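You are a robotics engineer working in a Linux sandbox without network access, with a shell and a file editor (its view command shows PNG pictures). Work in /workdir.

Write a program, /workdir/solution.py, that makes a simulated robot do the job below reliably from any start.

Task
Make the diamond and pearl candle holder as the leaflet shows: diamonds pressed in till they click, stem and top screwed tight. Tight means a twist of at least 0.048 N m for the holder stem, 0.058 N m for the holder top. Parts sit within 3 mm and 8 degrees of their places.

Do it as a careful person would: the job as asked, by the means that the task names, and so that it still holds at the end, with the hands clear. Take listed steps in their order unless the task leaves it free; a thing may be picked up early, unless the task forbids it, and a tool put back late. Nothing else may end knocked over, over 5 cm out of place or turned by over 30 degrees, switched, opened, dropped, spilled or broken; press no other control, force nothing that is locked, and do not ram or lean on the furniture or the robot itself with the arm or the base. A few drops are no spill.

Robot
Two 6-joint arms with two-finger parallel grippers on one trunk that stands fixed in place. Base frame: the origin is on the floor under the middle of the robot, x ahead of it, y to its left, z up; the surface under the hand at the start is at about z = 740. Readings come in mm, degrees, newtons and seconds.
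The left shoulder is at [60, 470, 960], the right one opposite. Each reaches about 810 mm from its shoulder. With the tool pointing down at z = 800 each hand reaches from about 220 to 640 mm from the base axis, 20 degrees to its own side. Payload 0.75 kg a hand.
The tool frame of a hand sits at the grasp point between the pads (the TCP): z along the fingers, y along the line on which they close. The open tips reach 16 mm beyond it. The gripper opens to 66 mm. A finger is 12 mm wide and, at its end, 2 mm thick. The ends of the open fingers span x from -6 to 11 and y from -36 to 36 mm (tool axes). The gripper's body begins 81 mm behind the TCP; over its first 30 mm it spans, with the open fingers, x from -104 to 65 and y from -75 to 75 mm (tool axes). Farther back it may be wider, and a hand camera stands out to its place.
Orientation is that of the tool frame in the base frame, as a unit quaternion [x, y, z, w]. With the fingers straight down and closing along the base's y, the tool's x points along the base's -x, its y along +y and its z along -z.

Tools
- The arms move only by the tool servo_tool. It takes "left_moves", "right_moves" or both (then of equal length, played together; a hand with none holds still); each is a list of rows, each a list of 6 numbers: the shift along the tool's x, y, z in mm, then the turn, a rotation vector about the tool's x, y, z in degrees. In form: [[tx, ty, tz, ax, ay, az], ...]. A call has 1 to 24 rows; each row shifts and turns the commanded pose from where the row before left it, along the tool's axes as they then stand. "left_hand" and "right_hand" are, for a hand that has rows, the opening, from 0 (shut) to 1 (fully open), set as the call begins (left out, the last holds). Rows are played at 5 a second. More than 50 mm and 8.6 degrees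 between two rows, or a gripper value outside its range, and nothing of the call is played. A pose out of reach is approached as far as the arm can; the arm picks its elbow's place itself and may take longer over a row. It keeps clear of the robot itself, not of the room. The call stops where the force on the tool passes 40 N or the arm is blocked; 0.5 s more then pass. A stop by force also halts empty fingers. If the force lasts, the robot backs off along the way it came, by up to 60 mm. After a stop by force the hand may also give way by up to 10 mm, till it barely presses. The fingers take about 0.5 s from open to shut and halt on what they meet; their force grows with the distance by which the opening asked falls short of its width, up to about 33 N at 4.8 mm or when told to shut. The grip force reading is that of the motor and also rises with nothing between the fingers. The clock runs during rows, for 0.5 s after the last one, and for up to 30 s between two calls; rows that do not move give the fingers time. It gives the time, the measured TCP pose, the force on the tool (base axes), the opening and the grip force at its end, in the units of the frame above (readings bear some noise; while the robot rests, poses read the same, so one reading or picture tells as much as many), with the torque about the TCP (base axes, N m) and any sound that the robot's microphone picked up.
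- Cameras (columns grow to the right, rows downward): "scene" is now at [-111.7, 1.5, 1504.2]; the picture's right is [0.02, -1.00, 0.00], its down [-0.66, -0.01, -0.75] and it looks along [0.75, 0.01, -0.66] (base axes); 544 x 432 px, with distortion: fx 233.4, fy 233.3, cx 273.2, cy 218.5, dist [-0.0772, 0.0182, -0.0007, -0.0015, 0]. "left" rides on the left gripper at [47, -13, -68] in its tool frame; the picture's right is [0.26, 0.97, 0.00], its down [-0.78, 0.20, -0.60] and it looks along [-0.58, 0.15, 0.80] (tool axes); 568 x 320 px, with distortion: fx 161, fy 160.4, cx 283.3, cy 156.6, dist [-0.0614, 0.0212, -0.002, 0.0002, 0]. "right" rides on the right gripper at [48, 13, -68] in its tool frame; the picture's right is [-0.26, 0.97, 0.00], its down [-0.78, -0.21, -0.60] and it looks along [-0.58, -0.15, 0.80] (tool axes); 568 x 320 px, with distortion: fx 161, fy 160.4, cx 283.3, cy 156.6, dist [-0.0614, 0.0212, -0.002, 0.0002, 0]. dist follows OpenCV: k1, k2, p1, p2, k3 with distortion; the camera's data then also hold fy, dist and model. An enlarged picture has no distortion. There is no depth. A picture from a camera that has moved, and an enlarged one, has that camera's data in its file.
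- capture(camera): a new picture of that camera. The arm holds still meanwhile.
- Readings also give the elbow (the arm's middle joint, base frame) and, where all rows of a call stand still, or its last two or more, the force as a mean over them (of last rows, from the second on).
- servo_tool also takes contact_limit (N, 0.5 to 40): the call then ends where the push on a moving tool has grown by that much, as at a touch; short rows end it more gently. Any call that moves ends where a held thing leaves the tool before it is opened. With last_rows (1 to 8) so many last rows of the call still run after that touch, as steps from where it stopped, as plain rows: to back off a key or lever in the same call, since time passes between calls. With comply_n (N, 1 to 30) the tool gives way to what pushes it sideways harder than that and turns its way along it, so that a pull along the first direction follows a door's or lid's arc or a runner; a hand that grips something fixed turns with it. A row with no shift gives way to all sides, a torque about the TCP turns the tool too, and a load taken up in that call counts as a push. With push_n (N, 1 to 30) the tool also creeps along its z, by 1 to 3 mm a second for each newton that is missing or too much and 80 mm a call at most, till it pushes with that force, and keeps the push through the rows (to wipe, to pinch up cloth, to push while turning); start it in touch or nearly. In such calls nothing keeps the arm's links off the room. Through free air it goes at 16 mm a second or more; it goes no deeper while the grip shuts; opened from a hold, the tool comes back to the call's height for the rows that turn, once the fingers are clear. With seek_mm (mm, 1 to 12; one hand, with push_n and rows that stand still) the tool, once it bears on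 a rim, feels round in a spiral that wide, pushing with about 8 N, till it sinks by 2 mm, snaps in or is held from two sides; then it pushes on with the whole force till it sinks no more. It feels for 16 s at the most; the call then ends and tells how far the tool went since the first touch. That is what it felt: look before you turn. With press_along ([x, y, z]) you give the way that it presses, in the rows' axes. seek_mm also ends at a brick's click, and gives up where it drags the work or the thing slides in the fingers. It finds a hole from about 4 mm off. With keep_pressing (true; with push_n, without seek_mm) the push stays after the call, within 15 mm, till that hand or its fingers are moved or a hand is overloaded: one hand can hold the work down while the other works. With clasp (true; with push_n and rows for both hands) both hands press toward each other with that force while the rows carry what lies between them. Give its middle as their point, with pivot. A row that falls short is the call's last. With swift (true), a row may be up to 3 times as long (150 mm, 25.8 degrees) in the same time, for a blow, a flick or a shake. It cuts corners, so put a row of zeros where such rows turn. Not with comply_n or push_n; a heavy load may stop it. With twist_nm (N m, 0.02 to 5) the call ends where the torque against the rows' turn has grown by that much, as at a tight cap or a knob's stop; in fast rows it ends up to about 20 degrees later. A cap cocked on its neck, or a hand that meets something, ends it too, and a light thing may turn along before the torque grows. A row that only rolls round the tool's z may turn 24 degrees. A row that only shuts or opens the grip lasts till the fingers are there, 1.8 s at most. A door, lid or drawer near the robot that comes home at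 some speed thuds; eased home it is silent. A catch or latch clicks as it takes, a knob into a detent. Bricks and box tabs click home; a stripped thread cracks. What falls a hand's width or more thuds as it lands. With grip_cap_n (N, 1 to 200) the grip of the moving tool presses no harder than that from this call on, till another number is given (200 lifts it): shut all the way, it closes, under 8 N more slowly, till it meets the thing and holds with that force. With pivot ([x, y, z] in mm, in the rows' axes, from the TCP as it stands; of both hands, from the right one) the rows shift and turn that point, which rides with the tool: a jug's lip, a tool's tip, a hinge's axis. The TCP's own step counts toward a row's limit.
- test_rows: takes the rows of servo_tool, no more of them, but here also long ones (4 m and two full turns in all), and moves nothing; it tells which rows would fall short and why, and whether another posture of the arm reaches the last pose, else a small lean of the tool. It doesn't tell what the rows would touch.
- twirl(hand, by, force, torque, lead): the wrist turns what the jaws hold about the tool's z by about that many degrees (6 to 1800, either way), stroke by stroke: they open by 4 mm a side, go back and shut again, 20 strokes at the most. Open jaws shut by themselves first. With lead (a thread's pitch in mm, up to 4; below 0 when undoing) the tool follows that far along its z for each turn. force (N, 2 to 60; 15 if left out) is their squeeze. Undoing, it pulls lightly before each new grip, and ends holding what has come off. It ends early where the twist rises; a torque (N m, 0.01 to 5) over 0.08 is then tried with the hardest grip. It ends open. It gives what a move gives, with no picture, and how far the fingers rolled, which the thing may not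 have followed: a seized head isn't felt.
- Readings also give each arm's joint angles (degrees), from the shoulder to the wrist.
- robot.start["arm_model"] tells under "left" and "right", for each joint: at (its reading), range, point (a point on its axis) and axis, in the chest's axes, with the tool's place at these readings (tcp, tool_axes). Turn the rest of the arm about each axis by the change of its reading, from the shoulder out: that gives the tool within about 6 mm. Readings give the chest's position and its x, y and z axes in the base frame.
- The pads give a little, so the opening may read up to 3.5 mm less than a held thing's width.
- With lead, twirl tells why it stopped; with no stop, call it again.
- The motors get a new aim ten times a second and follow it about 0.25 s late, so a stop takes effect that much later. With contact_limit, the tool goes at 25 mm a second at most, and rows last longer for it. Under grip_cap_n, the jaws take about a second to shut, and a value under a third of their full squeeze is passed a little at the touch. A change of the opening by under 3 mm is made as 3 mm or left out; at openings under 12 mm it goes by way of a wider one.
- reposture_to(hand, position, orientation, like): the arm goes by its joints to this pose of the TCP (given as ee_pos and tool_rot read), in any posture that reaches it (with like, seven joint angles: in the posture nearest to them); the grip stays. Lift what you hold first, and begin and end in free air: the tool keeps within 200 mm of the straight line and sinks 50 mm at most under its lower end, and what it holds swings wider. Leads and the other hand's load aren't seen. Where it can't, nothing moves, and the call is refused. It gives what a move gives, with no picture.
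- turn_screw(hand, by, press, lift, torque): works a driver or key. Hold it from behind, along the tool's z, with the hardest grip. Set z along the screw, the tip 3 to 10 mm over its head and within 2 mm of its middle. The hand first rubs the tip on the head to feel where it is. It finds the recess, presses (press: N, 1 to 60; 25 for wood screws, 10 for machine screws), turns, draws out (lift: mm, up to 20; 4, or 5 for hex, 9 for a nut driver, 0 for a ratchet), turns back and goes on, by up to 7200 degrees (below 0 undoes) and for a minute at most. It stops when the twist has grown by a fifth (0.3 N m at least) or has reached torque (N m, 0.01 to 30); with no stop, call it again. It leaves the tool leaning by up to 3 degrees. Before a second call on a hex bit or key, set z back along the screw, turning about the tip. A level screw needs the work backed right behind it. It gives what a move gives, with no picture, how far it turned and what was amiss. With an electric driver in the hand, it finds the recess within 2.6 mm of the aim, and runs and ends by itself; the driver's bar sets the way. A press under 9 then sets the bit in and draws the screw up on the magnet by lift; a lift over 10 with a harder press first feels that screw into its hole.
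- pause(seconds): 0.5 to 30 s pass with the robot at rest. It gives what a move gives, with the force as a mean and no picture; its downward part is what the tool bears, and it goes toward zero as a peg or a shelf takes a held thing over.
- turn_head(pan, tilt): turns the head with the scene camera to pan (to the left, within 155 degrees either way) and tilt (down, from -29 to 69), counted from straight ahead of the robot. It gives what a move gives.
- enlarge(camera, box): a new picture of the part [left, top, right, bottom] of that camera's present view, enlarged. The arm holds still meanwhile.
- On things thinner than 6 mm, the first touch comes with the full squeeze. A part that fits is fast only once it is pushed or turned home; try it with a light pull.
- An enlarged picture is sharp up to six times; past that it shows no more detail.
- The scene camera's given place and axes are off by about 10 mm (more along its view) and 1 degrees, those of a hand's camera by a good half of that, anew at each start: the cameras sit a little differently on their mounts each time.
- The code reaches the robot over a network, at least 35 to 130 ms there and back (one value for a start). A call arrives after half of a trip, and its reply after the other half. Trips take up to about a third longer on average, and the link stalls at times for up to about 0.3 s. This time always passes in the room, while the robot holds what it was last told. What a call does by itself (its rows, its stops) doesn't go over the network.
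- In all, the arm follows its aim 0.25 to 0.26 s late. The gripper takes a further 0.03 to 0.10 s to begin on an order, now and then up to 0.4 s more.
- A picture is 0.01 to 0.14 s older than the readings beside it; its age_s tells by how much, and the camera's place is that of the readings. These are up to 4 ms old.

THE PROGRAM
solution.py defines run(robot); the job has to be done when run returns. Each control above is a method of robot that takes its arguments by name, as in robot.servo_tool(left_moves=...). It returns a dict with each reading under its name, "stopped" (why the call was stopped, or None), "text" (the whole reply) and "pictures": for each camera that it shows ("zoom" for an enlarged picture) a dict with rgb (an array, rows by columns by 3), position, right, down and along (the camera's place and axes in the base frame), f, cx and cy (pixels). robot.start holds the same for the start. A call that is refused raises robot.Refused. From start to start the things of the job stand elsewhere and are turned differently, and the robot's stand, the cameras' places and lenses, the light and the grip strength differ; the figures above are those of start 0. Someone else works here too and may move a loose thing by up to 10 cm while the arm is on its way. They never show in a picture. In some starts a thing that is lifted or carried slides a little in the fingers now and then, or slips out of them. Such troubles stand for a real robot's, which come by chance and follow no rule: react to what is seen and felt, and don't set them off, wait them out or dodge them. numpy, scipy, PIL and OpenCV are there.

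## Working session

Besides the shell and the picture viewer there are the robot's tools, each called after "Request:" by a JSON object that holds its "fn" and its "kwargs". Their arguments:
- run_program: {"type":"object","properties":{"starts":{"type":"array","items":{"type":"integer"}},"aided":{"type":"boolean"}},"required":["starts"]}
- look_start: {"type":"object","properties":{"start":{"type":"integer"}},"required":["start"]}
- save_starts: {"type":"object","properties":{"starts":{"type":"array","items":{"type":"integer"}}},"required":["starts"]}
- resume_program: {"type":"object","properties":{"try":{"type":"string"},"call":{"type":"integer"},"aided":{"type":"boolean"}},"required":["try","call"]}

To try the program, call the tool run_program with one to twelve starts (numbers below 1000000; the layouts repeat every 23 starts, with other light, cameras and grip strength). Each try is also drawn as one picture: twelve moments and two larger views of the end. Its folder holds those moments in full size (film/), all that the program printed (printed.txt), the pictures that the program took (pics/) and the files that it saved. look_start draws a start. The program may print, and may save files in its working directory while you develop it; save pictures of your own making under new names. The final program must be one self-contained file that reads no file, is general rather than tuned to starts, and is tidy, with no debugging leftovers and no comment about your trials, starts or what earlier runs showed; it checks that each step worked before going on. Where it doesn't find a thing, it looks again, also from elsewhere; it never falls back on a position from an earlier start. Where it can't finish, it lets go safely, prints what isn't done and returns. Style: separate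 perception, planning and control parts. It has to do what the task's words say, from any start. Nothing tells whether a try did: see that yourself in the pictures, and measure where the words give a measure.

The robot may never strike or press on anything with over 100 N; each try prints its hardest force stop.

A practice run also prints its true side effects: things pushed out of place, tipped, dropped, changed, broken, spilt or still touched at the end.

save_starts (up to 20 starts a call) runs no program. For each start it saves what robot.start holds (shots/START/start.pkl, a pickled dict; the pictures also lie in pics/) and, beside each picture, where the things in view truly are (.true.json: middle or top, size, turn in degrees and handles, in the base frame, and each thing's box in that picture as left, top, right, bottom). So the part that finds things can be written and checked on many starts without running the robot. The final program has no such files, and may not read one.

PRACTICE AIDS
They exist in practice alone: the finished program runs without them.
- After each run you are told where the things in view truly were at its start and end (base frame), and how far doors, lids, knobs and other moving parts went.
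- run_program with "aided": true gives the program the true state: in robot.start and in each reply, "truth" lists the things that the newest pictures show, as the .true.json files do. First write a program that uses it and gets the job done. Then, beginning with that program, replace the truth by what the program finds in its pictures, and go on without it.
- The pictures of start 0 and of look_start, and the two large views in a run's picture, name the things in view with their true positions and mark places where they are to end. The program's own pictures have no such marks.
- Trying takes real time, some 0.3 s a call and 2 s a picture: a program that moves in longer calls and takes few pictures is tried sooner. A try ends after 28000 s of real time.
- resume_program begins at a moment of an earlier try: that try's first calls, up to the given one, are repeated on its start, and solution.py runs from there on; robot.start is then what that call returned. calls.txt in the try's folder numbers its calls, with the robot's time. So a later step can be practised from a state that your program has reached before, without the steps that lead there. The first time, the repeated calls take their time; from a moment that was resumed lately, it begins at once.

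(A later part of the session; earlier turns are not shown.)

```bash
cd /workdir && cat src/20_vision.py
```

```text
# ======================================================================================
# Perception: pictures and the fitting of shapes to their edges
# ======================================================================================


class View:
    """One picture with its lens and the pose `T` of its camera (x right, y down, z ahead)."""

    def __init__(self, picture, camera, tool=None, joints=None, gap=None):
        self.camera, self.tool, self.joints, self.gap = camera, tool, joints, gap
        self.rgb = np.asarray(picture["rgb"])
        self.height, self.width = self.rgb.shape[:2]
        self.focal = np.array([picture["f"], picture.get("fy", picture["f"])], float)
        self.centre = np.array([picture["cx"], picture["cy"]], float)
        self.distortion = np.array(picture.get("dist", np.zeros(5)), float)
        axes = np.array([picture["right"], picture["down"], picture["along"]], float).T
        self.stated = pose(Rotation.from_matrix(axes).as_matrix(), picture["position"])
        self.T = self.stated
        self.turn = np.eye(4)  # of the picture's axes from the camera's, where it has been redrawn
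        self.hand = None

    @cached_property
    def gray(self):
        return cv2.cvtColor(self.rgb, cv2.COLOR_RGB2GRAY).astype(np.float32)

    @cached_property
    def gradient(self):
        """The slope of the brightness, or where that is steeper of the pink and purple hue."""
        slopes = []
        for layer in (self.gray, self.rgb @ np.float32([0.3, -0.6, 0.3])):
            smooth = cv2.GaussianBlur(layer, (0, 0), 0.9)
            slopes.append(np.dstack([cv2.Sobel(smooth, cv2.CV_32F, *d, scale=1 / 8) for d in ((1, 0), (0, 1))]))
        light, hue = ((slope**2).sum(2, keepdims=True) for slope in slopes)
        return np.where(hue > np.maximum(light, 2.0), slopes[1], slopes[0])

    @cached_property
    def grain(self):
        """Size of the gradients that noise alone makes."""
        return max(float(np.percentile(np.linalg.norm(self.gradient, axis=2), 35)), 0.25)

    @cached_property
    def sharpness(self):
        """By how many grains an edge is steeper than its surroundings; small for shadows."""
        broad = cv2.GaussianBlur(self.gradient, (0, 0), 2.5)
        return (np.linalg.norm(self.gradient, axis=2) - 1.15 * np.linalg.norm(broad, axis=2)) / self.grain

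    @property
    def eye(self):
        return self.T[:3, 3]

    def project(self, points, T=None):
        T = self.T if T is None else T
        v = (np.asarray(points, float) - T[:3, 3]) @ T[:3, :3]
        depth = np.maximum(v[..., 2], 1.0)
        x, y = np.clip(v[..., 0] / depth, -3, 3), np.clip(v[..., 1] / depth, -3, 3)
        k1, k2, p1, p2, _ = self.distortion
        r = x * x + y * y
        k = 1 + k1 * r + k2 * r * r
        u = x * k + 2 * p1 * x * y + p2 * (r + 2 * x * x)
        w = y * k + p1 * (r + 2 * y * y) + 2 * p2 * x * y
        return np.stack([u, w], -1) * self.focal + self.centre

    def ray(self, pixel):
        """Direction in the base frame of a pixel of an enlarged picture."""
        flat = (np.asarray(pixel, float) - self.centre) / self.focal
        return unit(np.concatenate([flat, np.ones_like(flat[..., :1])], -1) @ self.T[:3, :3].T)

    def on_plane(self, pixel, height):
        ray = self.ray(pixel)
        return self.eye + ray * ((height - self.eye[2]) / ray[..., 2])[..., None]

    def scale(self, point):
        """Pixels per millimetre at a point."""
        return self.focal[0] / max((point - self.eye) @ self.T[:3, 2], 1.0)

    def contains(self, pixels, border=3):
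        u, v = pixels[..., 0], pixels[..., 1]
        return (u >= border) & (v >= border) & (u < self.width - border) & (v < self.height - border)

    def covered(self, points, margin=1.0, behind=True):
        """Which points the camera's own hand hides; with `behind`, also those that have it as backdrop."""
        if self.hand is None:
            return np.zeros(len(points), bool)
        eye, ends = transform(inverse(self.hand), self.eye), transform(inverse(self.hand), points)
        length = np.linalg.norm(ends - eye, axis=1)
        reach = np.full(len(ends), 125.0) if behind else np.minimum(length - 2 * margin - 1, 125.0)
        along = 25 + (reach[:, None] - 25) * np.linspace(0, 1, 40)
        samples = eye + unit(ends - eye)[:, None] * along[..., None]
        return finger_distance(samples, self.gap).min(1) < margin


def sample(image, pixels):
    """Image values at an array of fractional pixel positions."""
    flat = pixels.reshape(-1, pixels.shape[-2], 2).astype(np.float32)
    parts = [cv2.remap(image, flat[i:i + 30000], None, cv2.INTER_LINEAR) for i in range(0, len(flat), 30000)]
    return np.concatenate(parts).reshape(pixels.shape[:-1] + image.shape[2:])


def blobs(mask, least):
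    """The pixels (column, row) of each connected part of a mask that has at least so many, largest first."""
    count, labels, stats, _ = cv2.connectedComponentsWithStats(mask.astype(np.uint8))
    found = []
    for k in sorted(range(1, count), key=lambda k: -stats[k, 4]):
        left, top, width, height, area = stats[k]
        if area >= least:
            found.append(np.argwhere(labels[top:top + height, left:left + width] == k)[:, ::-1] + [left, top])
    return found


def disc(radius):
    size = 2 * int(round(radius)) + 1
    return cv2.getStructuringElement(cv2.MORPH_ELLIPSE, (size, size))


def grown(mask, radius):
    return cv2.dilate(mask.astype(np.uint8), disc(radius)) > 0


def opened(mask, radius):
    return cv2.morphologyEx(mask.astype(np.uint8), cv2.MORPH_OPEN, disc(radius)) > 0


def closed(mask, radius):
    return cv2.morphologyEx(mask.astype(np.uint8), cv2.MORPH_CLOSE, disc(radius)) > 0


def hull(view, points):
    return cv2.convexHull(np.rint(view.project(points)).astype(np.int32))


def silhouette(view, points):
    return cv2.fillConvexPoly(np.zeros((view.height, view.width), np.uint8), hull(view, points), 1) > 0


@dataclass
class Rim:
    """A circular edge about a body's z axis, seen from above (`face` 1), below (-1) or both (0)."""

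    radius: float
    height: float
    face: int = 0
    centre: tuple = (0.0, 0.0)
    inset: float = 0.0  # if given, it counts only where it runs that far inside the outline


@dataclass
class Shape:
    """What a thing looks like: the outline of some convex solids and some rims inside it."""

    solids: list
    rims: list = field(default_factory=list)
    contrast: int = 0  # 1 where the outside is known to be the brighter side, -1 the darker
    spacing: float = 1.2
    quiet: float = 0.0  # how far around its outline no other edges are expected

    def contour(self, view, T):
        """The edges that a view shows of it in the pose T."""
        eye = transform(inverse(T), view.eye)
        ahead = unit(-eye)
        plane = turn_onto(Z, ahead)[:, :2]

        def flatten(points):
            d = points - eye
            return 1000 * (d @ plane) / np.maximum(d @ ahead, 1.0)[:, None]

        hulls = []
        for corners in self.solids:
            flat = flatten(corners)
            order = cv2.convexHull(flat.astype(np.float32), returnPoints=False)[:, 0]
            hulls.append((corners[order], flat[order]))
        depths = [np.linalg.norm(corners.mean(0) - eye) for corners in self.solids]
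        points, tangents = [], []
        for i, (corners, _) in enumerate(hulls):
            sides = np.roll(corners, -1, 0) - corners
            ends = np.cumsum(np.linalg.norm(sides, axis=1))
            at = np.arange(self.spacing / 2, ends[-1], self.spacing)
            k = np.searchsorted(ends, at)
            P = corners[k] + sides[k] - unit(sides[k]) * (ends[k] - at)[:, None]
            keep = np.ones(len(P), bool)
            for j, (_, flat) in enumerate(hulls):
                if depths[j] < depths[i]:
                    keep &= depth_in_convex(flat, flatten(P)) <= 0
            points.append(P[keep])
            tangents.append(unit(sides[k])[keep])
        count = sum(map(len, points))
        for rim in self.rims:
            above = 1 if eye[2] > rim.height else -1
            if rim.face * above >= 0:
                P = circle(rim.radius, rim.height, int(2 * np.pi * rim.radius / self.spacing), rim.centre)
                if rim.inset:
                    P = P[depth_in_convex(hulls[0][1], flatten(P)) * depths[0] > 1000 * rim.inset]
                points.append(P)
                tangents.append(-above * unit(np.cross(Z, P - [*rim.centre, rim.height])))
        points, tangents = np.vstack(points), np.vstack(tangents)
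        pixels = view.project(transform(T, points))
        along = unit(view.project(transform(T, points + 0.1 * tangents)) - pixels)
        outer = np.arange(len(points)) < count
        return Contour(points, pixels, np.c_[along[:, 1], -along[:, 0]], self.contrast * outer, outer)


def depth_in_convex(polygon, points):
    sides = unit(np.roll(polygon, -1, 0) - polygon)
    d = points[:, None] - polygon
    return (sides[:, 0] * d[..., 1] - sides[:, 1] * d[..., 0]).min(1)


@dataclass
class Contour:
    points: np.ndarray  # in the body's frame
    pixels: np.ndarray
    normals: np.ndarray  # outward, in the picture
    contrast: np.ndarray
    outer: np.ndarray  # which points belong to the outline

    def __len__(self):
        return len(self.points)

    def where(self, keep):
        return Contour(*(values[keep] for values in vars(self).values()))


def visible_contour(view, shape, T, hidden=None):
    contour = shape.contour(view, T)
    points = transform(T, contour.points)
    keep = view.contains(contour.pixels) & ~(hidden or View.covered)(view, points)
    return contour.where(keep)


def edge_strength(view, pixels, normals, contrast):
    """How clearly the picture changes across the given normals, in units of its grain."""
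    g = sample(view.gradient, pixels)
    across = g[..., 0] * normals[..., 0] + g[..., 1] * normals[..., 1]
    along = g[..., 0] * normals[..., 1] - g[..., 1] * normals[..., 0]
    across = np.where(contrast == 0, np.abs(across), across * contrast)
    return np.maximum(across - 1.2 * np.abs(along), 0) / view.grain


def saturate(strength, half=4.0):
    return strength**2 / (strength**2 + half**2)


def nearest_edges(view, contour, reach, quiet):
    """For each contour point the distance in pixels to the likeliest edge, and a weight for it.

    An edge counts as part of the outline only as far as no other follows within `quiet` pixels outside it.
    """
    step = max(0.5, reach / 24)
    offsets = np.arange(-reach - step, reach + 1.5 * step + quiet, step)
    pixels = contour.pixels[:, None] + offsets[:, None] * contour.normals[:, None]
    s = edge_strength(view, pixels, contour.normals[:, None], contour.contrast[:, None])
    s *= view.contains(pixels, 2)
    low, mid, high = s[:, :-2], s[:, 1:-1], s[:, 2:]
    peaks, offsets = mid * ((mid >= low) & (mid > high)), offsets[1:-1]
    beyond = np.zeros_like(peaks)
    for ahead in range(int(max(3.0, quiet / 4) / step), int(quiet / step)):
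        beyond[:, :-ahead] = np.maximum(beyond[:, :-ahead], peaks[:, ahead:])
    outermost = 1 - 0.8 * saturate(np.maximum(beyond - 2, 0)) * contour.outer[:, None]
    merit = np.log1p(peaks / 2) * outermost * np.exp(-0.7 * (offsets / reach) ** 2) * (offsets <= reach + step / 2)
    k, i = merit.argmax(1), np.arange(len(s))
    a, b, c = low[i, k], mid[i, k], high[i, k]
    distance = offsets[k] + step * np.clip(0.5 * (a - c) / np.minimum(a - 2 * b + c, -1e-6), -1, 1)
    return distance, saturate(b) * outermost[i, k] * (merit[i, k] > 0)


def nudged(T, step):
    """A pose turned about its origin (degrees, base axes) and shifted."""
    return pose(rotation(step[:3]) @ T[:3, :3], T[:3, 3] + step[3:])


def difference(T, origin):
    """The step that `nudged` needs to take `origin` to `T`."""
    return np.r_[rotation_vector(T[:3, :3] @ origin[:3, :3].T), T[:3, 3] - origin[:3, 3]]


@dataclass
class Fit:
    T: np.ndarray
    support: float  # share of the visible contour that lies on an edge
    information: np.ndarray
    count: int

    @property
    def merit(self):
        """Grows with each edge point that is explained and falls with each that is missing."""
        return (self.support - 0.3) * self.count


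def best(fits):
    return max(fits, key=lambda fit: fit.merit)


LOOSE = (5, 5, 5, 20, 20, 20)


def fit_shape(views, shape, T, doubt, reaches=(3, 2, 1.2, 0.8), hidden=None, prior=None):
    """Moves a shape onto the edges in some views.

    `doubt` tells how far it may stray from `prior` (or `T`): a covariance, or the spreads of three angles
    and three distances, in base axes. `reaches` are the search distances, in mm, of the successive rounds.
    """
    prior = T if prior is None else prior
    doubt = np.asarray(doubt, float)
    stiffness = np.linalg.inv(doubt if doubt.ndim == 2 else np.diag(doubt**2))
    for reach in reaches:
        found = [edge_equations(view, shape, T, reach, hidden) for view in views]
        if not any(found):
            return Fit(T, 0.0, np.zeros((6, 6)), 0)
        J, gap, clarity, tolerance, precision = map(np.concatenate, zip(*filter(None, found)))
        offset, step = difference(T, prior), np.zeros(6)
        for widen in (3, 2, 1.4, 1, 1):
            w = clarity * precision / (1 + ((gap - J @ step) / (widen * tolerance)) ** 2) ** 2
            information = (J.T * w) @ J
            step = np.linalg.solve(information + stiffness, (J.T * w) @ gap - stiffness @ offset)
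        T = nudged(T, step)
    return Fit(T, float(np.mean(clarity * (np.abs(gap - J @ step) < 1.5 * tolerance))), information, len(gap))


def edge_equations(view, shape, T, reach, hidden):
    """For each contour point: how it moves with the pose, how far its edge lies, and what that is worth."""
    contour = visible_contour(view, shape, T, hidden)
    if len(contour) < 6:
        return None
    points = transform(T, contour.points)
    scale = view.scale(points.mean(0))
    gap, clarity = nearest_edges(view, contour, max(reach * scale, 2.0), shape.quiet * scale)
    slope = np.stack([((view.project(points + 0.05 * e) - contour.pixels) * contour.normals).sum(1) / 0.05
                      for e in (X, Y, Z)], 1)
    J = np.c_[np.radians(np.cross(points - T[:3, 3], slope)), slope]
    tolerance = max(reach * scale / 3, 0.6)
    precision = 1 / max(0.25 * scale, 0.5, tolerance) ** 2
    return J, gap, clarity, np.full(len(gap), tolerance), np.full(len(gap), precision)


def locate(view, shape, T, doubt, finest, hidden=None):
    """Like `fit_shape` for a pose that is only roughly known: tries several starts and keeps the best."""
    values, vectors = np.linalg.eigh(doubt[3:, 3:])
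    spread, shares = math.sqrt(values.sum()), np.vstack([np.zeros(3), 1.8 * np.eye(3), -1.8 * np.eye(3), box(*[(-1.1, 1.1)] * 3)])
    starts = shares @ (doubt[:, 3:] @ vectors / np.sqrt(values)).T
    reaches = [finest * k for k in (16, 10, 6, 3.5) if finest * k < 4 * spread] + [2 * finest, 1.3 * finest, finest]
    fits = [fit_shape([view], shape, nudged(T, step), 9 * doubt, reaches, hidden, T) for step in starts]
    return max(fits, key=lambda fit: fit.support * min(fit.count, 60))


class EdgeMap:
    """A reduced picture that tells, for each of some directions, how near an edge of that direction runs."""

    DIRECTIONS = 12

    def __init__(self, view, shrink):
        self.view, self.shrink = view, shrink
        dx, dy = (np.clip(10 * view.gradient[..., k] / view.grain, -3e4, 3e4).astype(np.int16) for k in (0, 1))
        rows, columns = np.nonzero((cv2.Canny(dx, dy, 22, 35, L2gradient=True) > 0) & (view.sharpness > 1.5))
        gradient = view.gradient[rows, columns]
        maps = np.zeros((self.DIRECTIONS, int(view.height * shrink) + 2, int(view.width * shrink) + 2), np.float32)
        at = self.direction(gradient), *self.cells(np.c_[rows, columns]).T
        np.maximum.at(maps, at, saturate(view.sharpness[rows, columns], 3.0))
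        maps = np.maximum(maps, 0.8 * np.maximum(np.roll(maps, 1, 0), np.roll(maps, -1, 0)))
        for layer in maps:
            near = cv2.dilate(layer, np.ones((3, 3)))
            layer[:] = np.maximum.reduce([layer, 0.85 * near, 0.45 * cv2.dilate(near, disc(1))])
        self.maps = maps - 0.1 - cv2.blur(maps.mean(0), (7, 7))
        for end in finger_ends(view.gap) if view.hand is not None else ():
            self.erase(grown(silhouette(view, transform(view.hand, end)), 3))

    def direction(self, normals):
        return np.rint(np.arctan2(normals[:, 1], normals[:, 0]) / np.pi * self.DIRECTIONS).astype(int) % self.DIRECTIONS

    def cells(self, pixels):
        return np.rint(pixels * self.shrink).astype(int)

    def erase(self, mask):
        """Makes some pixels count neither for nor against a match."""
        rows, columns = self.cells(np.argwhere(mask)).T
        self.maps[:, rows, columns] = 0

    def scores(self, contour, moves):
        """The mean match of a contour after each of some moves, in pixels."""
        moves = self.cells(moves)
        low, size = moves.min(0), np.ptp(moves, axis=0) + 1
        corners = self.cells(contour.pixels) + low
        total = np.zeros(size[::-1], np.float32)
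        for (x, y), direction in zip(corners.tolist(), self.direction(contour.normals).tolist()):
            left, top = max(-x, 0), max(-y, 0)
            patch = self.maps[direction, y + top:max(y + size[1], 0), x + left:max(x + size[0], 0)]
            total[top:top + patch.shape[0], left:left + patch.shape[1]] += patch
        return total[moves[:, 1] - low[1], moves[:, 0] - low[0]] / max(len(contour), 1)


def match_shape(edge_maps, shape, poses, shifts):
    """For each pose the shift, out of many, that suits the edges best: (score, share, pose), best first."""
    found, moves = [], {}
    for T in poses:
        total, count = np.zeros(len(shifts), np.float32), 0
        for edges in edge_maps:
            view, key = edges.view, (edges, *T[:3, 3].round(-1))
            if key not in moves:
                moves[key] = view.project(T[:3, 3] + shifts) - view.project(T[:3, 3])
            contour = shape.contour(view, T)
            total += edges.scores(contour.where(slice(None, None, len(contour) // 120 + 1)), moves[key]) * len(contour)
            count += len(contour)
        found.append((float(total.max()), float(total.max()) / max(count, 1), shifted(T, shifts[total.argmax()])))
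    return sorted(found, key=lambda match: -match[0])
```

```bash
cd /workdir && cat src/60_rig.py src/30_survey.py
```

```text
# ======================================================================================
# Control: getting about and looking
# ======================================================================================


class Trouble(Exception):
    """A step did not go as planned and may be tried afresh."""


def check(reply, doing):
    if reply["stopped"]:
        raise Trouble(f"{doing}: {reply['stopped']}")


class Rig:
    """Both arms and all cameras, with what is known about them and about the table."""

    def __init__(self, robot):
        self.robot, self.link, self.calibration = robot, Link(robot), Calibration(robot.start)
        self.arms = [Arm(self.link, side, self.calibration) for side in SIDES]
        self.scene, self.search = Scene({}, BOUNDS), None

    def arms_for(self, point):
        return sorted(self.arms, key=lambda arm: np.linalg.norm(point - arm.kinematics.shoulder))

    def go(self, arm, q, gap=None, solids=None):
        """Takes an arm to a posture, keeping the hand and what it holds away from things."""
        if q is None:
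            raise Trouble(f"a pose is out of the {arm.side} arm's reach")
        narrows = gap is not None and gap < arm.gap
        spheres = arm.spheres(gap if narrows else arm.gap)
        route = plan_route(arm.kinematics, arm.joints, q, spheres, solids or self.scene.solids())
        check(arm.follow(route, gap if narrows else None), f"moving the {arm.side} arm")
        if gap is not None and abs(gap - arm.gap) > 2:
            arm.set_gap(gap, 2)

    def swing(self, arm, q):
        """Takes an arm to a posture the direct way."""
        if q is None:
            raise Trouble(f"a pose is out of the {arm.side} arm's reach")
        check(arm.follow(joint_path(arm.kinematics, [arm.joints, q])), f"turning the {arm.side} wrist")

    def park(self, arm, solids=None):
        q = posture(arm.kinematics, pose(DOWNWARD, (290, 470 * arm.sign, 990)))
        if effort(q, arm.joints) > 8:
            self.go(arm, q, None if arm.held else OPENING, solids)

    def use(self, arm):
        """Gets the other arm out of this one's way."""
        for other in self.arms:
            if other is not arm:
                self.park(other)
        return arm

    def overview(self):
        """A picture of the whole table."""
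        for arm in self.arms:
            self.park(arm)
        whole = self.calibration.place(View(self.robot.capture(camera="scene")["pictures"]["scene"], "scene"))
        replies = [self.robot.enlarge(camera="scene", box=zoom_box(whole, tile)) for tile in TILES]
        return overhead(whole, [self.calibration.place(View(r["pictures"]["zoom"], "scene")) for r in replies])

    def survey(self):
        """Finds the stands, the foot and the loose parts anew."""
        scene, view = self.scene, self.overview()
        trace_view(view)
        if leaflet := find_leaflet(view):
            scene.walls = [*BOUNDS, leaflet]
        for stand, fit in find_stands(view).items():
            place = view.on_plane(view.project(fit.T[:3, 3]), TABLE)
            if np.linalg.norm(place - scene.stands[stand][:3, 3]) > 6:
                trace("STAND MOVED", stand.name, place - scene.stands[stand][:3, 3])
                scene.stands[stand] = flattened(pose(fit.T[:3, :3], place))
        search = self.search = Search(view, scene)
        known = scene.foot and measure_holder(view, scene.foot.T, scene.fittings(), turn=9)
        found = search.best(FOOT)[1]
        found = found and measure_holder(view, found.T, scene.fittings(), turn=180 if scene.mounted else 30)
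        trace("holder", *[fit and (round(fit.support, 2), fit.T[:3, 3]) for fit in (known, found)])
        if found and (not known or found.support > known.support + 0.08):
            scene.foot, scene.displaced = Part(FOOT, flattened(found.T)), True
        elif known:
            scene.foot.T = flattened(known.T)
        else:
            raise Trouble("the foot is not in sight")
        scene.loose = search.loose_parts([arm.held.kind for arm in self.arms if arm.held])
        scene.pegs = search.pegs()

    def face(self, arm, points, slope, distance=110.0, avoid=(), screens=()):
        """Aims the hand's camera at some points, at that angle from the vertical, and returns the direction."""
        way = plan_view(arm, points, slope, distance, avoid, screens, self.scene.solids())
        if way is None:
            raise Trouble(f"the {arm.side} hand cannot get a close view")
        self.go(arm, way[0], None if arm.held else OPENING)
        return way[1]

    def look_at(self, points, screens=()):
        """Two close views of some points, from above and from the side."""
        arm, views, directions = self.use(self.arms_for(points.mean(0))[0]), [], []
        for slope in (10, 40):
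            directions.append(self.face(arm, points, slope, 100, directions, screens))
            views.append(arm.zoom(points))
        return views

    def search_holder(self, kind):
        """Looks for a part that has come to lie on the holder, where the head's camera cannot tell it."""
        scene = self.scene
        places = [scene.place(seat) + Z * min(seat.entry, 15) for seat in scene.free_seats(kind)[:1]]
        places += list(transform(scene.foot.T, circle(RING, 27, 6)))
        views = self.look_at(np.vstack([Part(kind, pose(position=place)).outline(12) for place in places]))
        fit = max((measure_part(views, Part(kind, pose(position=place)), scene) for place in places),
                  key=lambda fit: fit.merit)
        part = Part(kind, fit.T)
        trace_fit("onholder " + kind.name, fit, part, views)
        if fit.support > 1.15 * SURE and not scene.ruled_out(part):
            yield part

    def sweep(self, kind):
        """Looks over the whole table with the hands' cameras and yields whatever may be a part of some kind."""
        scene, spots = self.scene, box(range(270, 760, 120), range(-540, 541, 120), (TABLE + 10,))
        for spot in sorted(spots, key=lambda spot: math.dist(spot, scene.foot.position) + 90 * (spot[1] < 0)):
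            arm, tile = self.use(self.arms_for(spot)[0]), spot + circle(85, 0, 12)
            if way := plan_view(arm, tile, 0, 170, (), [s for part in scene.holder() for s in part.solids()], scene.solids()):
                self.go(arm, way[0], OPENING)
                search = Search(arm.zoom(tile), scene)
                trace_view(search.view)
                for part in scene.holder() + [part for part in scene.loose if part.kind is not kind]:
                    search.account_for(part)
                yield from search.candidates(kind, 1, 1.5 * LEAST_SHARE)

    def calibrate(self):
        """Finds the errors of all cameras and joints from pictures of the fingers and the two stands."""
        self.link.call("turn_head", pan=0, tilt=48)
        self.calibration.sightings.clear()
        view, scene = self.overview(), self.scene
        if leaflet := find_leaflet(view):
            scene.walls = [*BOUNDS, replace(leaflet, padding=25.0)]
        fits = find_stands(view)
        if len(fits) < len(STANDS):
            raise Trouble("a stand is not in sight")
        seen = {stand: inverse(view.T) @ fit.T for stand, fit in fits.items()}
        for stand, fit in fits.items():
            self.calibration.add_landmark(stand, fit.T)
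        for stand in fits:
            self.calibration.add(view, stand, fit_shape([view], stand.shape, view.T @ seen[stand], LOOSE, (2, 1.5)))
        stem = rod(85, 0, 100).moved(self.calibration.landmark(DIAMOND_STAND))
        solids = scene.walls + [Solid(pose(position=(620, 0, TABLE)), (340, 700, 68)), stem]
        for arm in self.arms:
            self.sight_fingers(arm, view, solids)
            nearest = min(STANDS, key=lambda stand: np.linalg.norm(fits[stand].T[:3, 3] - arm.kinematics.shoulder))
            self.sight_stand(arm, nearest, solids)
            self.park(arm, solids)
        scene.stands = {stand: self.calibration.landmark(stand) for stand in STANDS}
        trace("residuals", [round(float(np.linalg.norm(self.calibration.residual(s))), 1) for s in self.calibration.sightings])

    def sight_fingers(self, arm, table, solids):
        """Looks at the hand's own fingertips where bare table lies behind them."""
        tips, eye = box((-8, 3, 14), (-50, -40, -28, 28, 40, 50), (-10, 5, 22)), self.calibration.mount(arm.side)[:3, 3]
        light = cv2.erode(np.minimum(table.gray / np.median(table.gray), 1), disc(12))

        def darkness(T):
            camera, rays = transform(T, eye), (tips - eye) @ T[:3, :3].T
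            return -sample(light, table.project(camera + rays * (TABLE - camera[2]) / rays[:, 2:])[None]).mean()

        poses = [pose(rotation(Z * yaw) @ DOWNWARD, (x, y * arm.sign, 862))
                 for x in (300, 350, 400) for y in range(150, 500, 60) for yaw in range(0, 360, 30)]
        fits = []
        for T in sorted(poses, key=darkness):
            q = posture(arm.kinematics, T)
            if q is None or clearance(hand_spheres(arm.side, OPENING), T, solids) < 20:
                continue
            self.go(arm, q, OPENING, solids)
            view = arm.zoom(transform(arm.pose, box((0,), (-52, 52), (-15, 30))))
            shape = Fingertips(view.gap)
            fit = locate(view, shape, view.hand, self.calibration.doubt(view, None, self.calibration.covariance), 0.5, in_plain_sight)
            fit = fit_shape([view], shape, fit.T, LOOSE, (0.6, 0.5), in_plain_sight)
            trace("fingers", arm.side, round(fit.support, 2), fit.count, difference(fit.T, view.hand))
            fits.append((fit.support * (np.linalg.norm(difference(fit.T, view.hand)[:3]) < 4.5), fit, view))
            if fits[-1][0] > 0.95 or len(fits) == 5:
                break
        support, fit, view = max(fits, key=lambda entry: entry[0], default=(0, None, None))
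        if support < 0.8:
            raise Trouble(f"the {arm.side} hand's fingers were not made out")
        self.calibration.add(view, None, fit)

    def sight_stand(self, arm, stand, solids, wanted=8):
        """Looks at a stand from postures that differ as much as they can, until enough of the looks agree."""
        calibration, tried, unseen = self.calibration, [], self.calibration.covariance
        options = [q for distance in (280, 200) for q, direction in viewpoints(
            arm, calibration.landmark(stand)[:3, 3], distance, solids, lambda q, _: effort(q, arm.read_joints),
            22.0, SIGHT_LINES[:1]) if direction[2] < -0.6]
        while options and calibration.agreeing(arm.side) < wanted and len(tried) < 2 * wanted:
            tried.append(max(options, key=lambda q: min((effort(q, other) for other in tried), default=0)))
            self.go(arm, tried[-1], OPENING, solids)
            T = calibration.landmark(stand)
            view = arm.zoom(transform(T, stand.shape.solids[0] * (1.2 if len(tried) > 1 else 1.6)))
            fit = locate(view, stand.shape, T, calibration.doubt(view, stand, (unseen + calibration.covariance) / 2), 1.5)
            fit = fit_shape([view], stand.shape, fit.T, LOOSE, (2, 1.5))
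            trace("stand", arm.side, round(fit.support, 2), fit.count, difference(fit.T, T))
            if fit.support > 0.55 and fit.count > 70:
                calibration.add(view, stand, fit)
            if len(tried) >= wanted:
                calibration.review()
        if calibration.agreeing(arm.side) < wanted / 2:
            raise Trouble(f"the {arm.side} hand's camera did not make out the {stand.name}")
# ======================================================================================
# Perception: the whole table, from the head's camera
# ======================================================================================

WORK_AREA = ((240.0, 800.0), (-590.0, 590.0))
TILES = [box((x - 140, x + 140), (y - 155, y + 155), (TABLE + 10,)) for x in (350, 610) for y in (420, 140, -140, -420)]
MAP_SCALE = 1.25  # pixels per millimetre of the table
LEAST_SHARE = 0.11  # of an outline that has to match for a closer look to be worth while


def overhead(whole, tiles):
    """Joins the head camera's pictures into one that looks straight down from the same eye."""
    (near, far), (right, left) = WORK_AREA
    x, y, z = whole.eye
    rows, columns = int((far - near) * MAP_SCALE), int((left - right) * MAP_SCALE)
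    view = View({"rgb": np.zeros((rows, columns, 3), np.uint8), "position": whole.eye, "right": -Y, "down": -X,
                 "along": -Z, "f": (z - TABLE) * MAP_SCALE, "cx": (left - y) * MAP_SCALE,
                 "cy": (far - x) * MAP_SCALE}, "scene")
    view.stated, view.turn = whole.stated, inverse(whole.T) @ view.T
    points = view.on_plane(np.dstack(np.meshgrid(np.arange(columns), np.arange(rows))), TABLE).astype(np.float32)
    base = sample(whole.rgb, whole.project(points)).astype(np.float32)
    total, weight = 1e-3 * base, np.full((rows, columns, 1), 1e-3, np.float32)
    for tile in tiles:
        pixels = tile.project(points)
        border = np.minimum(pixels - 2, [tile.width - 3, tile.height - 3] - pixels).min(2)
        inside = border > 0
        colours = sample(tile.rgb, pixels)[inside].astype(np.float32)
        share = np.minimum(border[inside], 40)[:, None] ** 2 / 400
        total[inside] += share * colours * np.median(base[inside] / np.maximum(colours, 1), 0)
        weight[inside] += share
    view.rgb = np.clip(total / weight, 0, 255).astype(np.uint8)
    return view


def find_stands(view):
    """The fits of the two dark stands, by kind, as far as they are seen."""
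    found = {}
    for darkness in (0.42, 0.33, 0.52):
        for pixels in blobs(opened(view.gray < darkness * np.median(view.gray), 6), 12000 * MAP_SCALE**2):
            centre, _, angle = cv2.minAreaRect(view.on_plane(pixels, TABLE + 7)[:, :2].astype(np.float32))
            options = [(fit_shape([view], kind.shape, flat_pose(*centre, angle + turn), (1.5, 1.5, 5, 15, 15, 15),
                                  (10, 6, 4, 2.5, 1.5)), kind) for kind in STANDS for turn in (0, 90)]
            fit, kind = max(options, key=lambda option: option[0].support - abs(option[0].T[2, 3] - TABLE) / 150)
            if fit.support > (found[kind].support if kind in found else 0.5):
                found[kind] = fit
        if len(found) == len(STANDS):
            break
    return found


def balanced(view):
    """The picture in units of the table's colour, smoothed a little."""
    rgb = cv2.GaussianBlur(view.rgb, (0, 0), 0.8).astype(np.float32)
    table = view.gray[::4, ::4] > 0.6 * np.percentile(view.gray, 80)
    return rgb / np.median(rgb[::4, ::4][table], 0)


def hue_masks(view):
    red, green, blue = cv2.split(balanced(view) + 0.02)
    return {
        "purple": (blue > 1.17 * green) & (red > 1.05 * green) & (blue > 0.55),
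        "pink": (red > 1.3 * green) & (red > 1.1 * blue) & (blue > 0.85 * green) & (red > 0.45),
        "cream": (red > np.where(red > 1.04 * blue, 0.9, 1.2)) & (red < 1.2 * green) & (blue > 0.7 * red),
        "tan": (red > 1.45 * blue) & (green > 1.15 * blue) & (red > 0.5),
    }


def find_leaflet(view):
    """A box that holds the leaflet, or None."""
    red, _, blue = cv2.split(balanced(view))
    paper = opened(closed(red > np.where(red > 1.07 * blue, 1.05, 1.4), 6), 9)
    pieces = [pixels for pixels in blobs(paper, 900 * MAP_SCALE**2) if pixels[:, 1].min() < 10]
    if not pieces:
        return None
    corners = view.on_plane(cv2.convexHull(np.vstack(pieces).astype(np.int32))[:, 0], TABLE)
    yaw = min(np.arange(-40, 40, 0.5), key=lambda yaw: (corners.mean(0) - corners).dot(heading(yaw)).max())
    depth, across = corners @ heading(yaw), corners @ heading(yaw + 90)
    edge = across[depth < depth.min() + 25]
    middle = heading(yaw) * (depth.min() + 97) + heading(yaw + 90) * (edge.min() + edge.max()) / 2
    return Solid(shifted(flat_pose(*middle[:2], yaw), Z * 150), (100, max(np.ptp(edge) / 2, 420 - np.ptp(edge) / 2) + 12, 150))


class Search:
    """Looks for parts in one wide picture, striking out whatever it has accounted for."""

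    def __init__(self, view, scene):
        self.view, self.scene, self.hues = view, scene, hue_masks(view)
        self.scale = view.scale(view.on_plane(np.array([view.width, view.height]) / 2, TABLE))
        self.edges = EdgeMap(view, min(MAP_SCALE / self.scale, 1.0))
        self.open, self.matches = np.ones((view.height, view.width), bool), {}
        for wall in scene.walls:
            points = transform(wall.T, box(*[np.linspace(-h, h, 21) for h in wall.half]))
            if len(ahead := points[unit(points - view.eye) @ view.T[:3, 2] > 0.35]):
                self.strike(grown(silhouette(view, ahead), 3 * self.scale))
        outlines = np.zeros((view.height, view.width), np.uint8)
        for stand, T in scene.stands.items():
            seen = fit_shape([view], stand.shape, T, (0.3, 0.3, 1, 5, 5, 1), (5, 3, 2)).T
            corners = transform(seen, stand.shape.solids[0])
            cv2.polylines(outlines, [hull(view, corners), hull(view, corners[1::2])], True, 1, int(5 * self.scale))
        self.edges.erase(outlines > 0)
        marked = (view.sharpness > 3.6) & (outlines == 0) | self.hues["purple"] | self.hues["pink"]
        self.busy = opened(closed(marked & self.open, 9 * self.scale), 2 * self.scale)

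    def strike(self, mask):
        self.open &= ~mask
        self.edges.erase(mask)
        self.matches = {key: found for key, found in self.matches.items()
                        if not any(mask[inside].any() for _, _, inside in found)}

    def account_for(self, part):
        pieces = [part.outline(1.5)] if part.kind is not STEM else [
            transform(part.T, corners * [1.4, 1.4, 1.02]) for corners in STEM.shape.solids]
        for points in pieces:
            self.strike(silhouette(self.view, points))

    def best(self, kind):
        """The likeliest place of a part of some kind: how well it matches there, and the part."""
        found, mask = [], self.busy & self.open
        if kind is FOOT:
            mask = opened(mask, 30 * self.scale)
        elif kind is STEM:  # it may be cut in two where it crosses the edge of a stand
            mask = grown(mask, 5 * self.scale)
        for pixels in blobs(mask, 3 * kind.radius * self.scale**2):
            if kind.hue:
                pixels = pixels[self.hues[kind.hue][pixels[:, 1], pixels[:, 0]]]
            if len(pixels) > 40 * self.scale**2 and np.ptp(pixels, axis=0).max() > kind.radius * self.scale:
                key = kind, pixels.tobytes()
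                self.matches[key] = self.matches.get(key) or self.match(kind, pixels)
                found += self.matches[key]
        found = [match for match in found if not self.scene.ruled_out(match[1])]
        return max(found, key=lambda match: match[0], default=(0.0, None))[:2]

    def match(self, kind, pixels):
        view, found = self.view, []
        places = view.on_plane(pixels, TABLE + min(kind.radius, 20))
        middle, span = (places.min(0) + places.max(0)) / 2, np.ptp(places, axis=0) / 2
        span = np.full(2, 18.0) if kind is FOOT else span + (6 if kind.ball else 0.3 * kind.radius)
        shifts = box(*[np.arange(-s, s, 1 / MAP_SCALE) for s in span[:2]], (0,))
        poses = [pose(R, view.on_plane(view.project(middle), TABLE + kind.height(angle_between(R[:, 2], Z))))
                 for R in kind.orientations({FOOT: 4, STEM: 8}.get(kind, 18))]
        poses = [T for _, _, T in match_shape([self.edges], kind.shape, poses, shifts)]
        poses = poses[:2] + [T for T in poses[2:] if T[2, 2] > 0.99][:1]
        for _, share, T in match_shape([self.edges], kind.shape, poses, box(grid(8, 0.8), grid(8, 0.8), (0,))):
            pixel, upright = view.project(T[:3, 3]), T[2, 2] > 0.99
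            level = self.scene.level(view.on_plane(pixel, T[2, 3] + 12))
            if upright and kind in (DIAMOND, STEM):
                level, share = max(level - 7.5, TABLE), share * (1.5 if kind is STEM and level > TABLE else 1)
            T = pose(T[:3, :3], view.on_plane(pixel, T[2, 3] + level - TABLE))
            part = Part(kind, fit_shape([view], kind.shape, T, (3, 3, 3, 3, 3, 0.5), (3, 2, 1.5), self.struck).T)
            inside = np.nonzero(silhouette(view, part.outline()))
            if len(inside[0]):
                fill = (self.hues[kind.hue] if kind.hue else self.busy)[inside].mean() / (0.6 if kind.ball else 0.2)
                found.append((share * min(fill, 1.0) * self.open[inside].mean(), part, inside))
        return found

    def struck(self, view, points):
        pixels = np.clip(np.rint(view.project(points)).astype(int), 0, [view.width - 1, view.height - 1])
        return ~self.open[pixels[:, 1], pixels[:, 0]]

    def candidates(self, kind, most, least=LEAST_SHARE):
        """Up to so many likely parts of some kind, the likeliest first."""
        for _ in range(most):
            share, part = self.best(kind)
            trace("  found", kind.name, round(share, 2), part and part.position)
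            if share < least:
                break
            self.account_for(part)
            yield part

    def loose_parts(self, held):
        """The parts that are neither mounted nor, by their kinds, held."""
        for part in self.scene.holder():
            self.account_for(part)
        return [part for kind in (CANDLE, PINK_PEARL, BAND, TOP, STEM, WHITE_PEARL, DIAMOND)
                for part in self.candidates(kind, len(self.scene.free_seats(kind)) - held.count(kind))]

    def pegs(self):
        spots = [self.view.on_plane(pixels.mean(0), TABLE + 17)
                 for pixels in blobs(self.hues["tan"] & self.open, 20 * self.scale**2)]
        return [rod(5.5, TABLE, TABLE + 20.5, centre=spot[:2]) for spot in spots if self.scene.level(spot) > TABLE]
```

```bash
cd /workdir && cat dev/t53.py dev/t54.py dev/cases.py dev/x39.py dev/f.sh; cat dev/devrun.py
```

```text
# held fits: loose fit against prior, in the tool's frame, with the truth shifted by the frame error at confirm and at the holder
exec(open('/workdir/dev/cases.py').read())
import re,collections
V=lambda k,l: np.array(re.search(k+r' \[([^\]]*)\]',l).group(1).split(),float)
out=[]
for run in sorted(glob.glob('/workdir/runs/0[34][0679]_*')):
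    conf=None; lines=open(run+'/o.txt').read().split('\n')
    for i,l in enumerate(lines):
        if 'DROP' in l or 'TROUBLE' in l: conf=None
        if ']   confirm' in l and 'err' in l: conf=V('err',l)
        if ']   held' in l and 'err' in l and conf is not None and ']   holder' in lines[i+1] and 'err' in lines[i+1]:
            name,fit,part,views,scene,truth,held=case(run+'/cases/%04d_held.pkl'%int(l[1:l.index(']')]))
            v=views[0]; g=measure_held(v,part); k=part.kind; R=v.hand[:3,:3]
            def fitted(T,prior,slide):
                sideways, doubt = 8.0 if k.ball else 2.0, np.zeros((6, 6))
                doubt[:3, :3] = R @ np.diag([sideways, 6.0, sideways]) ** 2 @ R.T + 64 * np.outer(T[:3, 2], T[:3, 2])
                doubt[3:, 3:] = R @ np.diag([slide, 0.6 if k.ball else 1.0, slide]) ** 2 @ R.T
                return best(fit_shape([v], k.shape, T @ spin, doubt, (2, 1.3, 0.9, 0.6, 0.5),prior=prior@spin) for spin in spins(k))
            E=v.hand@part.T; G=v.hand@g.T; res=[(E,0,0),(v.hand@fit.T,fit.support,fit.merit),(G,g.support,g.merit)]
            for sl in (0.25,0.6):
                P=pose(G[:3,:3],E[:3,3]); h=best([fitted(P,P,sl),fitted(G,P,sl)]); res.append((h.T,h.support,h.merit))
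            out.append((k.name,run[-11:],l[:6],conf,V('err',lines[i+1]),[(err(k,T,truth),s,m,inverse(v.hand)@T) for T,s,m in res]))
pickle.dump(out,open('/tmp/held.pkl','wb'))
import pickle,numpy as np
np.set_printoptions(precision=2,suppress=True,linewidth=200)
O=pickle.load(open('/tmp/held.pkl','rb'))
for k in sorted({o[0] for o in O}):
    os_=[o for o in O if o[0]==k]; print(k,len(os_))
    for j,n in enumerate(('prior','old','new','s.25','s.6')):
        e=np.array([np.r_[o[5][j][0][:3]-(o[3]+o[4]*[1,1,0]+o[3]*[0,0,1])/2,o[5][j][0][3]] for o in os_])
        print('   %-6s rms'%n,np.sqrt((e**2).mean(0)),'maxlat %.1f maxz %.1f maxtilt %.0f'%(np.linalg.norm(e[:,:2],axis=1).max(),abs(e[:,2]).max(),abs(e[:,3]).max()),'sup %.3f'%np.mean([o[5][j][1] for o in os_]))
for o in O:
    r=o[5]; d=np.linalg.norm(r[2][3][:3,3]-r[4][3][:3,3]); ref=(o[3]+o[4]*[1,1,0]+o[3]*[0,0,1])/2
    if d>1.3 or np.linalg.norm(r[4][0][:2]-ref[:2])>3.4 or abs(r[4][0][3])>5: print(o[0][:9],o[1],o[2],'slide',(r[2][3]-r[0][3])[:3,3].round(1),(r[4][3]-r[0][3])[:3,3].round(1),'err',(r[2][0][:3]-ref).round(1),(r[4][0][:3]-ref).round(1),'tilt %.0f %.0f merit %.0f %.0f sup %.2f'%(r[2][0][3],r[4][0][3],r[2][2],r[4][2],r[4][1]))
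exec(open('/workdir/dev/lib.py').read())
import __main__
def _singletons():
    d={('g',k):v for k,v in globals().items() if isinstance(v,(type,Kind,Stand))}
    d.update({('seat',i):s for i,s in enumerate(SEATS)}); d['robot']=None; return d
class _Un(pickle.Unpickler):
    def persistent_load(s,k): return _singletons().get(k)
    def find_class(s,m,n): return globals()[n] if n in globals() and not m.startswith(('numpy','builtins','copyreg')) else super().find_class(m,n)
def fix(v):
    if isinstance(v.rgb,tuple): v.rgb=cv2.imdecode(np.frombuffer(v.rgb[1],np.uint8),1)
    return v
def case(f):
    c=_Un(open(f,'rb')).load()
    for v in ([c[0]] if isinstance(c[0],View) else c[3]): fix(v)
    for sc in c:
        if isinstance(sc,Scene) and isinstance(sc.mounted,list): sc.mounted={k:0.0 for k in sc.mounted}
    return c
def cases(pattern):
    for f in sorted(glob.glob('/workdir/runs/'+pattern)): yield f.split('runs/')[1].replace('/cases/',' ').replace('_start',' s')[:-4],case(f)
NAMES={'holder foot':'holder foot','white pearl':'large white pearl','pink pearl':'large pink pearl','pearl band':'pearl band','candle':'votive candle','diamond':'large diamond','holder stem':'holder stem','holder top':'holder top'}
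OFFS={'holder foot':-9,'diamond':3.6,'candle':-7.6}
def err(kind,T,truth):
    c=T[:3,3]-T[:3,2]*OFFS.get(kind.name,0); o=[t for t in truth or [] if t['name']==NAMES[kind.name]]
    if not o: return np.full(4,np.nan)
    t=min(o,key=lambda t:np.linalg.norm(np.array(t['centre'])-c)); tilt=angle_between(T[:3,2],Z); d=tilt-t['tilt']
    if kind.two_ended: d=min(d,180-tilt-t['tilt'],key=abs)
    return np.r_[c-t['centre'],wrap(azimuth_of(T[:3,0])-t['yaw'],60) if kind is FOOT else d]
def crop(v,c,r,items=(),size=260):
    p=v.project(np.array(c,float)); k=v.scale(np.array(c,float))*r*2/size
    M=np.array([[k,0,p[0]-k*size/2],[0,k,p[1]-k*size/2]]); im=cv2.warpAffine(v.rgb[...,::-1],M,(size,size),flags=cv2.INTER_CUBIC|cv2.WARP_INVERSE_MAP)
    for px,col in items:
        for u in (px-M[:,2])/k: cv2.circle(im,tuple(np.rint(u*16).astype(int)),12,col,-1,cv2.LINE_AA,4)
    return im
# drop injection for starts >= 23 and < 46
_S=int(_os.getcwd().split('start')[-1].split('_')[0]); _rng=np.random.default_rng(_S)
_DROPS={}
if 23<=_S<69:
    _names=['diamond','holder stem','white pearl','pink pearl','holder top','pearl band','candle']
    for _k in _rng.choice(7,4,replace=False): _DROPS[_names[_k]]=int(_rng.integers(1,5))
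_ga=Logged2.__getattr__
def _getattr(s,name):
    call=_ga(s,name)
    if name!='servo_tool': return call
    def f(**kw):
        for arm in _J.rig.arms:
            rows=kw.get(arm.side+'_moves')
            if rows and len(rows)>=4 and arm.holds() and arm.held.kind.name in _DROPS and np.abs(rows).max()>3:
                k=arm.held.kind.name; _DROPS[k]-=1
                if _DROPS[k]<=0:
                    del _DROPS[k]; n=int(_rng.integers(2,len(rows)))
                    call(**{**kw,arm.side+'_moves':rows[:n]})
                    P('DROP',k,'at',arm.held.moved(s.readings and _J.rig.calibration.true_pose(arm.side,read_pose(s.readings,arm.side),np.array(s.readings[arm.side+'_joint angles'])[Kinematics.JOINTS])).position)
                    call(**{arm.side+'_moves':[STILL]*2,arm.side+'_hand':min(1,(arm.gap+14)/66)})
                    r=dict(call(**{arm.side+'_moves':[STILL]*5,arm.side+'_hand':0}))
                    r['stopped']='the held thing has left the tool'; return r
        return call(**kw)
    return f
Logged2.__getattr__=_getattr
f () 
{ 
    awk -F'[][]' -v a=$2 -v b=$3 '$2>=a && $2<=b' runs/$1/o.txt | grep -v "found\|\] holder" | cut -c1-${4:-190}
}
flt () 
{ 
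    grep -v "\] grasp\|shut\|reach reach\|found [^d]\|as pearl\|over miss\|\] holder (" | sed -E 's/ +/ /g; s/truetilt/tt/; s/0 deg //' | cut -c1-135
}


# ---------------- development wrapper
import os as _os, io as _io, traceback as _tb
_R=None; _n=[0]; _t0=_time.process_time(); _w0=_time.time()
def P(*a):
    global _out
    if _out is None: _out=open('o.txt','w')
    print('[%d]'%(_R.n+_R.base) if _R else '',*a,file=_out,flush=True)
_NAMES={'holder foot':'holder foot','white pearl':'large white pearl','pink pearl':'large pink pearl','pearl band':'pearl band','candle':'votive candle','diamond':'large diamond','holder stem':'holder stem','holder top':'holder top'}
_OFF={'holder foot':-9,'diamond':3.6,'candle':-7.6}
def _truth(part,T):
    c=T[:3,3]-T[:3,2]*_OFF.get(part.kind.name,0); o=[t for t in _R.fresh or [] if t['name']==_NAMES[part.kind.name]]
    if not o: return ''
    t=min(o,key=lambda t:np.linalg.norm(np.array(t['centre'])-c))
    return 'err %s truetilt %s'%((c-np.array(t['centre'])).round(1),t['tilt'])+(' yawerr %.0f'%wrap(azimuth_of(T[:3,0])-t['yaw'],60) if part.kind is FOOT else '')
def _draw(name,views,shape,T,T0=None):
    ims=[]
    for v in views:
        im=cv2.resize(v.rgb[...,::-1],None,fx=1,fy=1)
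        for U,c in((T0,(0,0,255)),(T,(0,255,0))):
            if U is None: continue
            for u in visible_contour(v,shape,U).pixels[::2]: cv2.circle(im,tuple(np.rint(u*16).astype(int)),10,c,-1,cv2.LINE_AA,4)
        ims.append(im)
    _os.makedirs('fits',exist_ok=True); cv2.imwrite('fits/%04d_%s.jpg'%(_R.n+_R.base,name.split()[0]),np.hstack(ims))
def trace_fit(name,fit,part,views,frame=np.eye(4)):
    T=frame@fit.T
    P(name,'sup %.2f n %d'%(fit.support,fit.count),'at',T[:3,3].round(1),'tilt %.0f'%angle_between(T[:3,2],Z),'moved',(fit.T[:3,3]-part.position).round(1),'%.0f deg'%angle_between(fit.T[:3,2],part.axis),_truth(part,T))
    _draw(name,views,part.kind.shape,T)
    _os.makedirs('cases',exist_ok=True)
    _dump((name,fit,Part(part.kind,part.T.copy()),views,_J.scene,_R.fresh,[a.held for a in _J.rig.arms]),'cases/%04d_%s.pkl'%(_R.n+_R.base,name.split()[0]),True)
def trace_trouble(t): P('TROUBLE',t,'' if isinstance(t,Trouble) else _tb.format_exc())
def trace_view(v):
    _os.makedirs('fits',exist_ok=True); cv2.imwrite('fits/%04d_map.jpg'%(_R.n+_R.base),v.rgb[...,::-1])
    _os.makedirs('cases',exist_ok=True); _dump((v,_J.scene,_R.whole if v.camera=='scene' else _R.fresh),'cases/%04d_map.pkl'%(_R.n+_R.base),True)
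def trace_truth(name,arm,T,point=(0,0,0)):
    P(name,'miss',arm.miss(T,point).round(1),'F',_R.readings[arm.side+'_force'],'gap',arm.gap,_R.readings['stopped'] or '')
def trace_turn(name,arm,reply):
    extra=''
    if _R.truth is not None:
        _R.capture(camera='scene'); t={u['name']:u for u in _R.fresh}; f=t.get('holder foot')
        extra=' '.join('%s %s yaw %.0f t%s'%(k[7:],t[k]['centre'],wrap(t[k]['yaw']-(f['yaw'] if f and k!='holder foot' else 0)),t[k]['tilt']) for k in('holder foot','holder stem','holder top') if k in t and t[k]['centre'][0]<430)
    P(name,arm.pose[:3,3].round(1),'F',reply[arm.side+'_force'],'Mz',reply[arm.side+'_wrist_torque'][2],'gap',arm.gap,(reply['stopped'] or '')[:60],extra)
def _singletons():
    d={('g',k):v for k,v in globals().items() if isinstance(v,(type,Kind,Stand))and getattr(v,'__module__',None)==Kind.__module__}
    d.update({('seat',i):s for i,s in enumerate(SEATS)}); d['robot']=_R; d['refused']=getattr(_R,'Refused',None) or 'none'; return d
class _Pk(_pickle.Pickler):
    def persistent_id(s,o): return s.ids.get(id(o))
    def reducer_override(s,o):
        if isinstance(o,Search): return (type(None),())
        if isinstance(o,View):
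            st={k:v for k,v in o.__dict__.items() if k not in('gray','gradient','grain','sharpness')}
            st['rgb']=None if not s.rgb else ('png',cv2.imencode('.png',o.rgb)[1].tobytes()); return (object.__new__,(View,),st)
        return NotImplemented
class _Un(_pickle.Unpickler):
    def persistent_load(s,k): return _singletons()[k]
def _dump(o,f,rgb=False):
    with open(f,'wb') as h: p=_Pk(h); p.ids={id(v):k for k,v in _singletons().items()}; p.rgb=rgb; p.dump(o)
def trace_step(job):
    if job.attempts: return
    k=len(job.to_do()); P('=== STEP',14-k,job.to_do()[0].name,'t %.0f cpu %.0f wall %.0f'%(_R.time,_time.process_time()-_t0,_time.time()-_w0))
    _dump((job,_R.n+_R.base,_R.readings),'step%02d.pkl'%(14-k))
class Logged2(Logged):
    base=0; fresh=None; whole=None
    def __getattr__(s,name):
        call=Logged.__getattr__(s,name)
        def f(**kw):
            r=call(**kw)
            if name in('capture','enlarge'): s.fresh=r.get('truth')
            else: s.readings=r
            if name=='capture': s.whole=r.get('truth')
            return r
        return f
_run=run
def run(robot):
    global _R,_J
    _R=Logged2(robot); _R.readings=robot.start
    if RESUME and robot.start.get('time',1)>0:
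        _J,_R.base,_=_Un(open('/workdir/runs/'+RESUME,'rb')).load()
    else: _J=Job(_R)
    try: _J.run()
    except Exception: P(_tb.format_exc()); raise
    P('END t %.0f cpu %.0f wall %.0f'%(_R.time,_time.process_time()-_t0,_time.time()-_w0),'left',len(_J.to_do()),'unheard',_J.unheard)
```

```bash
cd /workdir && ls; ls runs 2>/dev/null | tail -20; cat dev/t46.py
```

```text
__pycache__
dev
pics
runs
shots
solution.py
src
start0
037_start17
037_start18
037_start19
038_start14
039_start11
039_start17
039_start23
039_start24
039_start26
039_start28
039_start7
039_start9
040_start23
040_start25
040_start26
040_start27
040_start28
040_start29
040_start30
040_start31
import glob,re,sys
import numpy as np
for f in sorted(glob.glob('/workdir/runs/'+sys.argv[1]+'/o.txt')):
    step=None; held=hold=None; seq=[]; out=[]
    for l in open(f):
        m=re.search(r'=== STEP \d+ (.*?) t ',l)
        if m: step=m.group(1)
        if step!=sys.argv[2]: continue
        e=re.search(r'err \[([^\]]*)\]',l); e=np.array(e.group(1).split(),float) if e else None
        if '  held' in l: held=e; ht=re.search(r'tilt (\d+)',l).group(1),re.search(r'truetilt (\d+)',l) and re.search(r'truetilt (\d+)',l).group(1); hs=float(re.search(r'sup ([\d.]+)',l).group(1)); best=0; seq=[]
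        elif re.search(r'\]   holder',l) and not seq and held is not None:
            s=float(re.search(r'sup ([\d.]+)',l).group(1))
            if s>best: best=s; hold=e
        elif ' in miss' in l or ' down miss' in l:
            v=np.array(re.search(r'miss \[([^\]]*)\]',l).group(1).split(),float); seq.append(('d' if 'down' in l else '')+'%.1f'%v[2])
        if (' down miss' in l or 'does not go' in l) and held is not None and hold is not None:
            print(f.split('/')[-2],'rel',(hold-held).round(1),'sup %.2f %.2f'%(hs,best),'tilt',*ht,'|',' '.join(seq)); seq=[]
```

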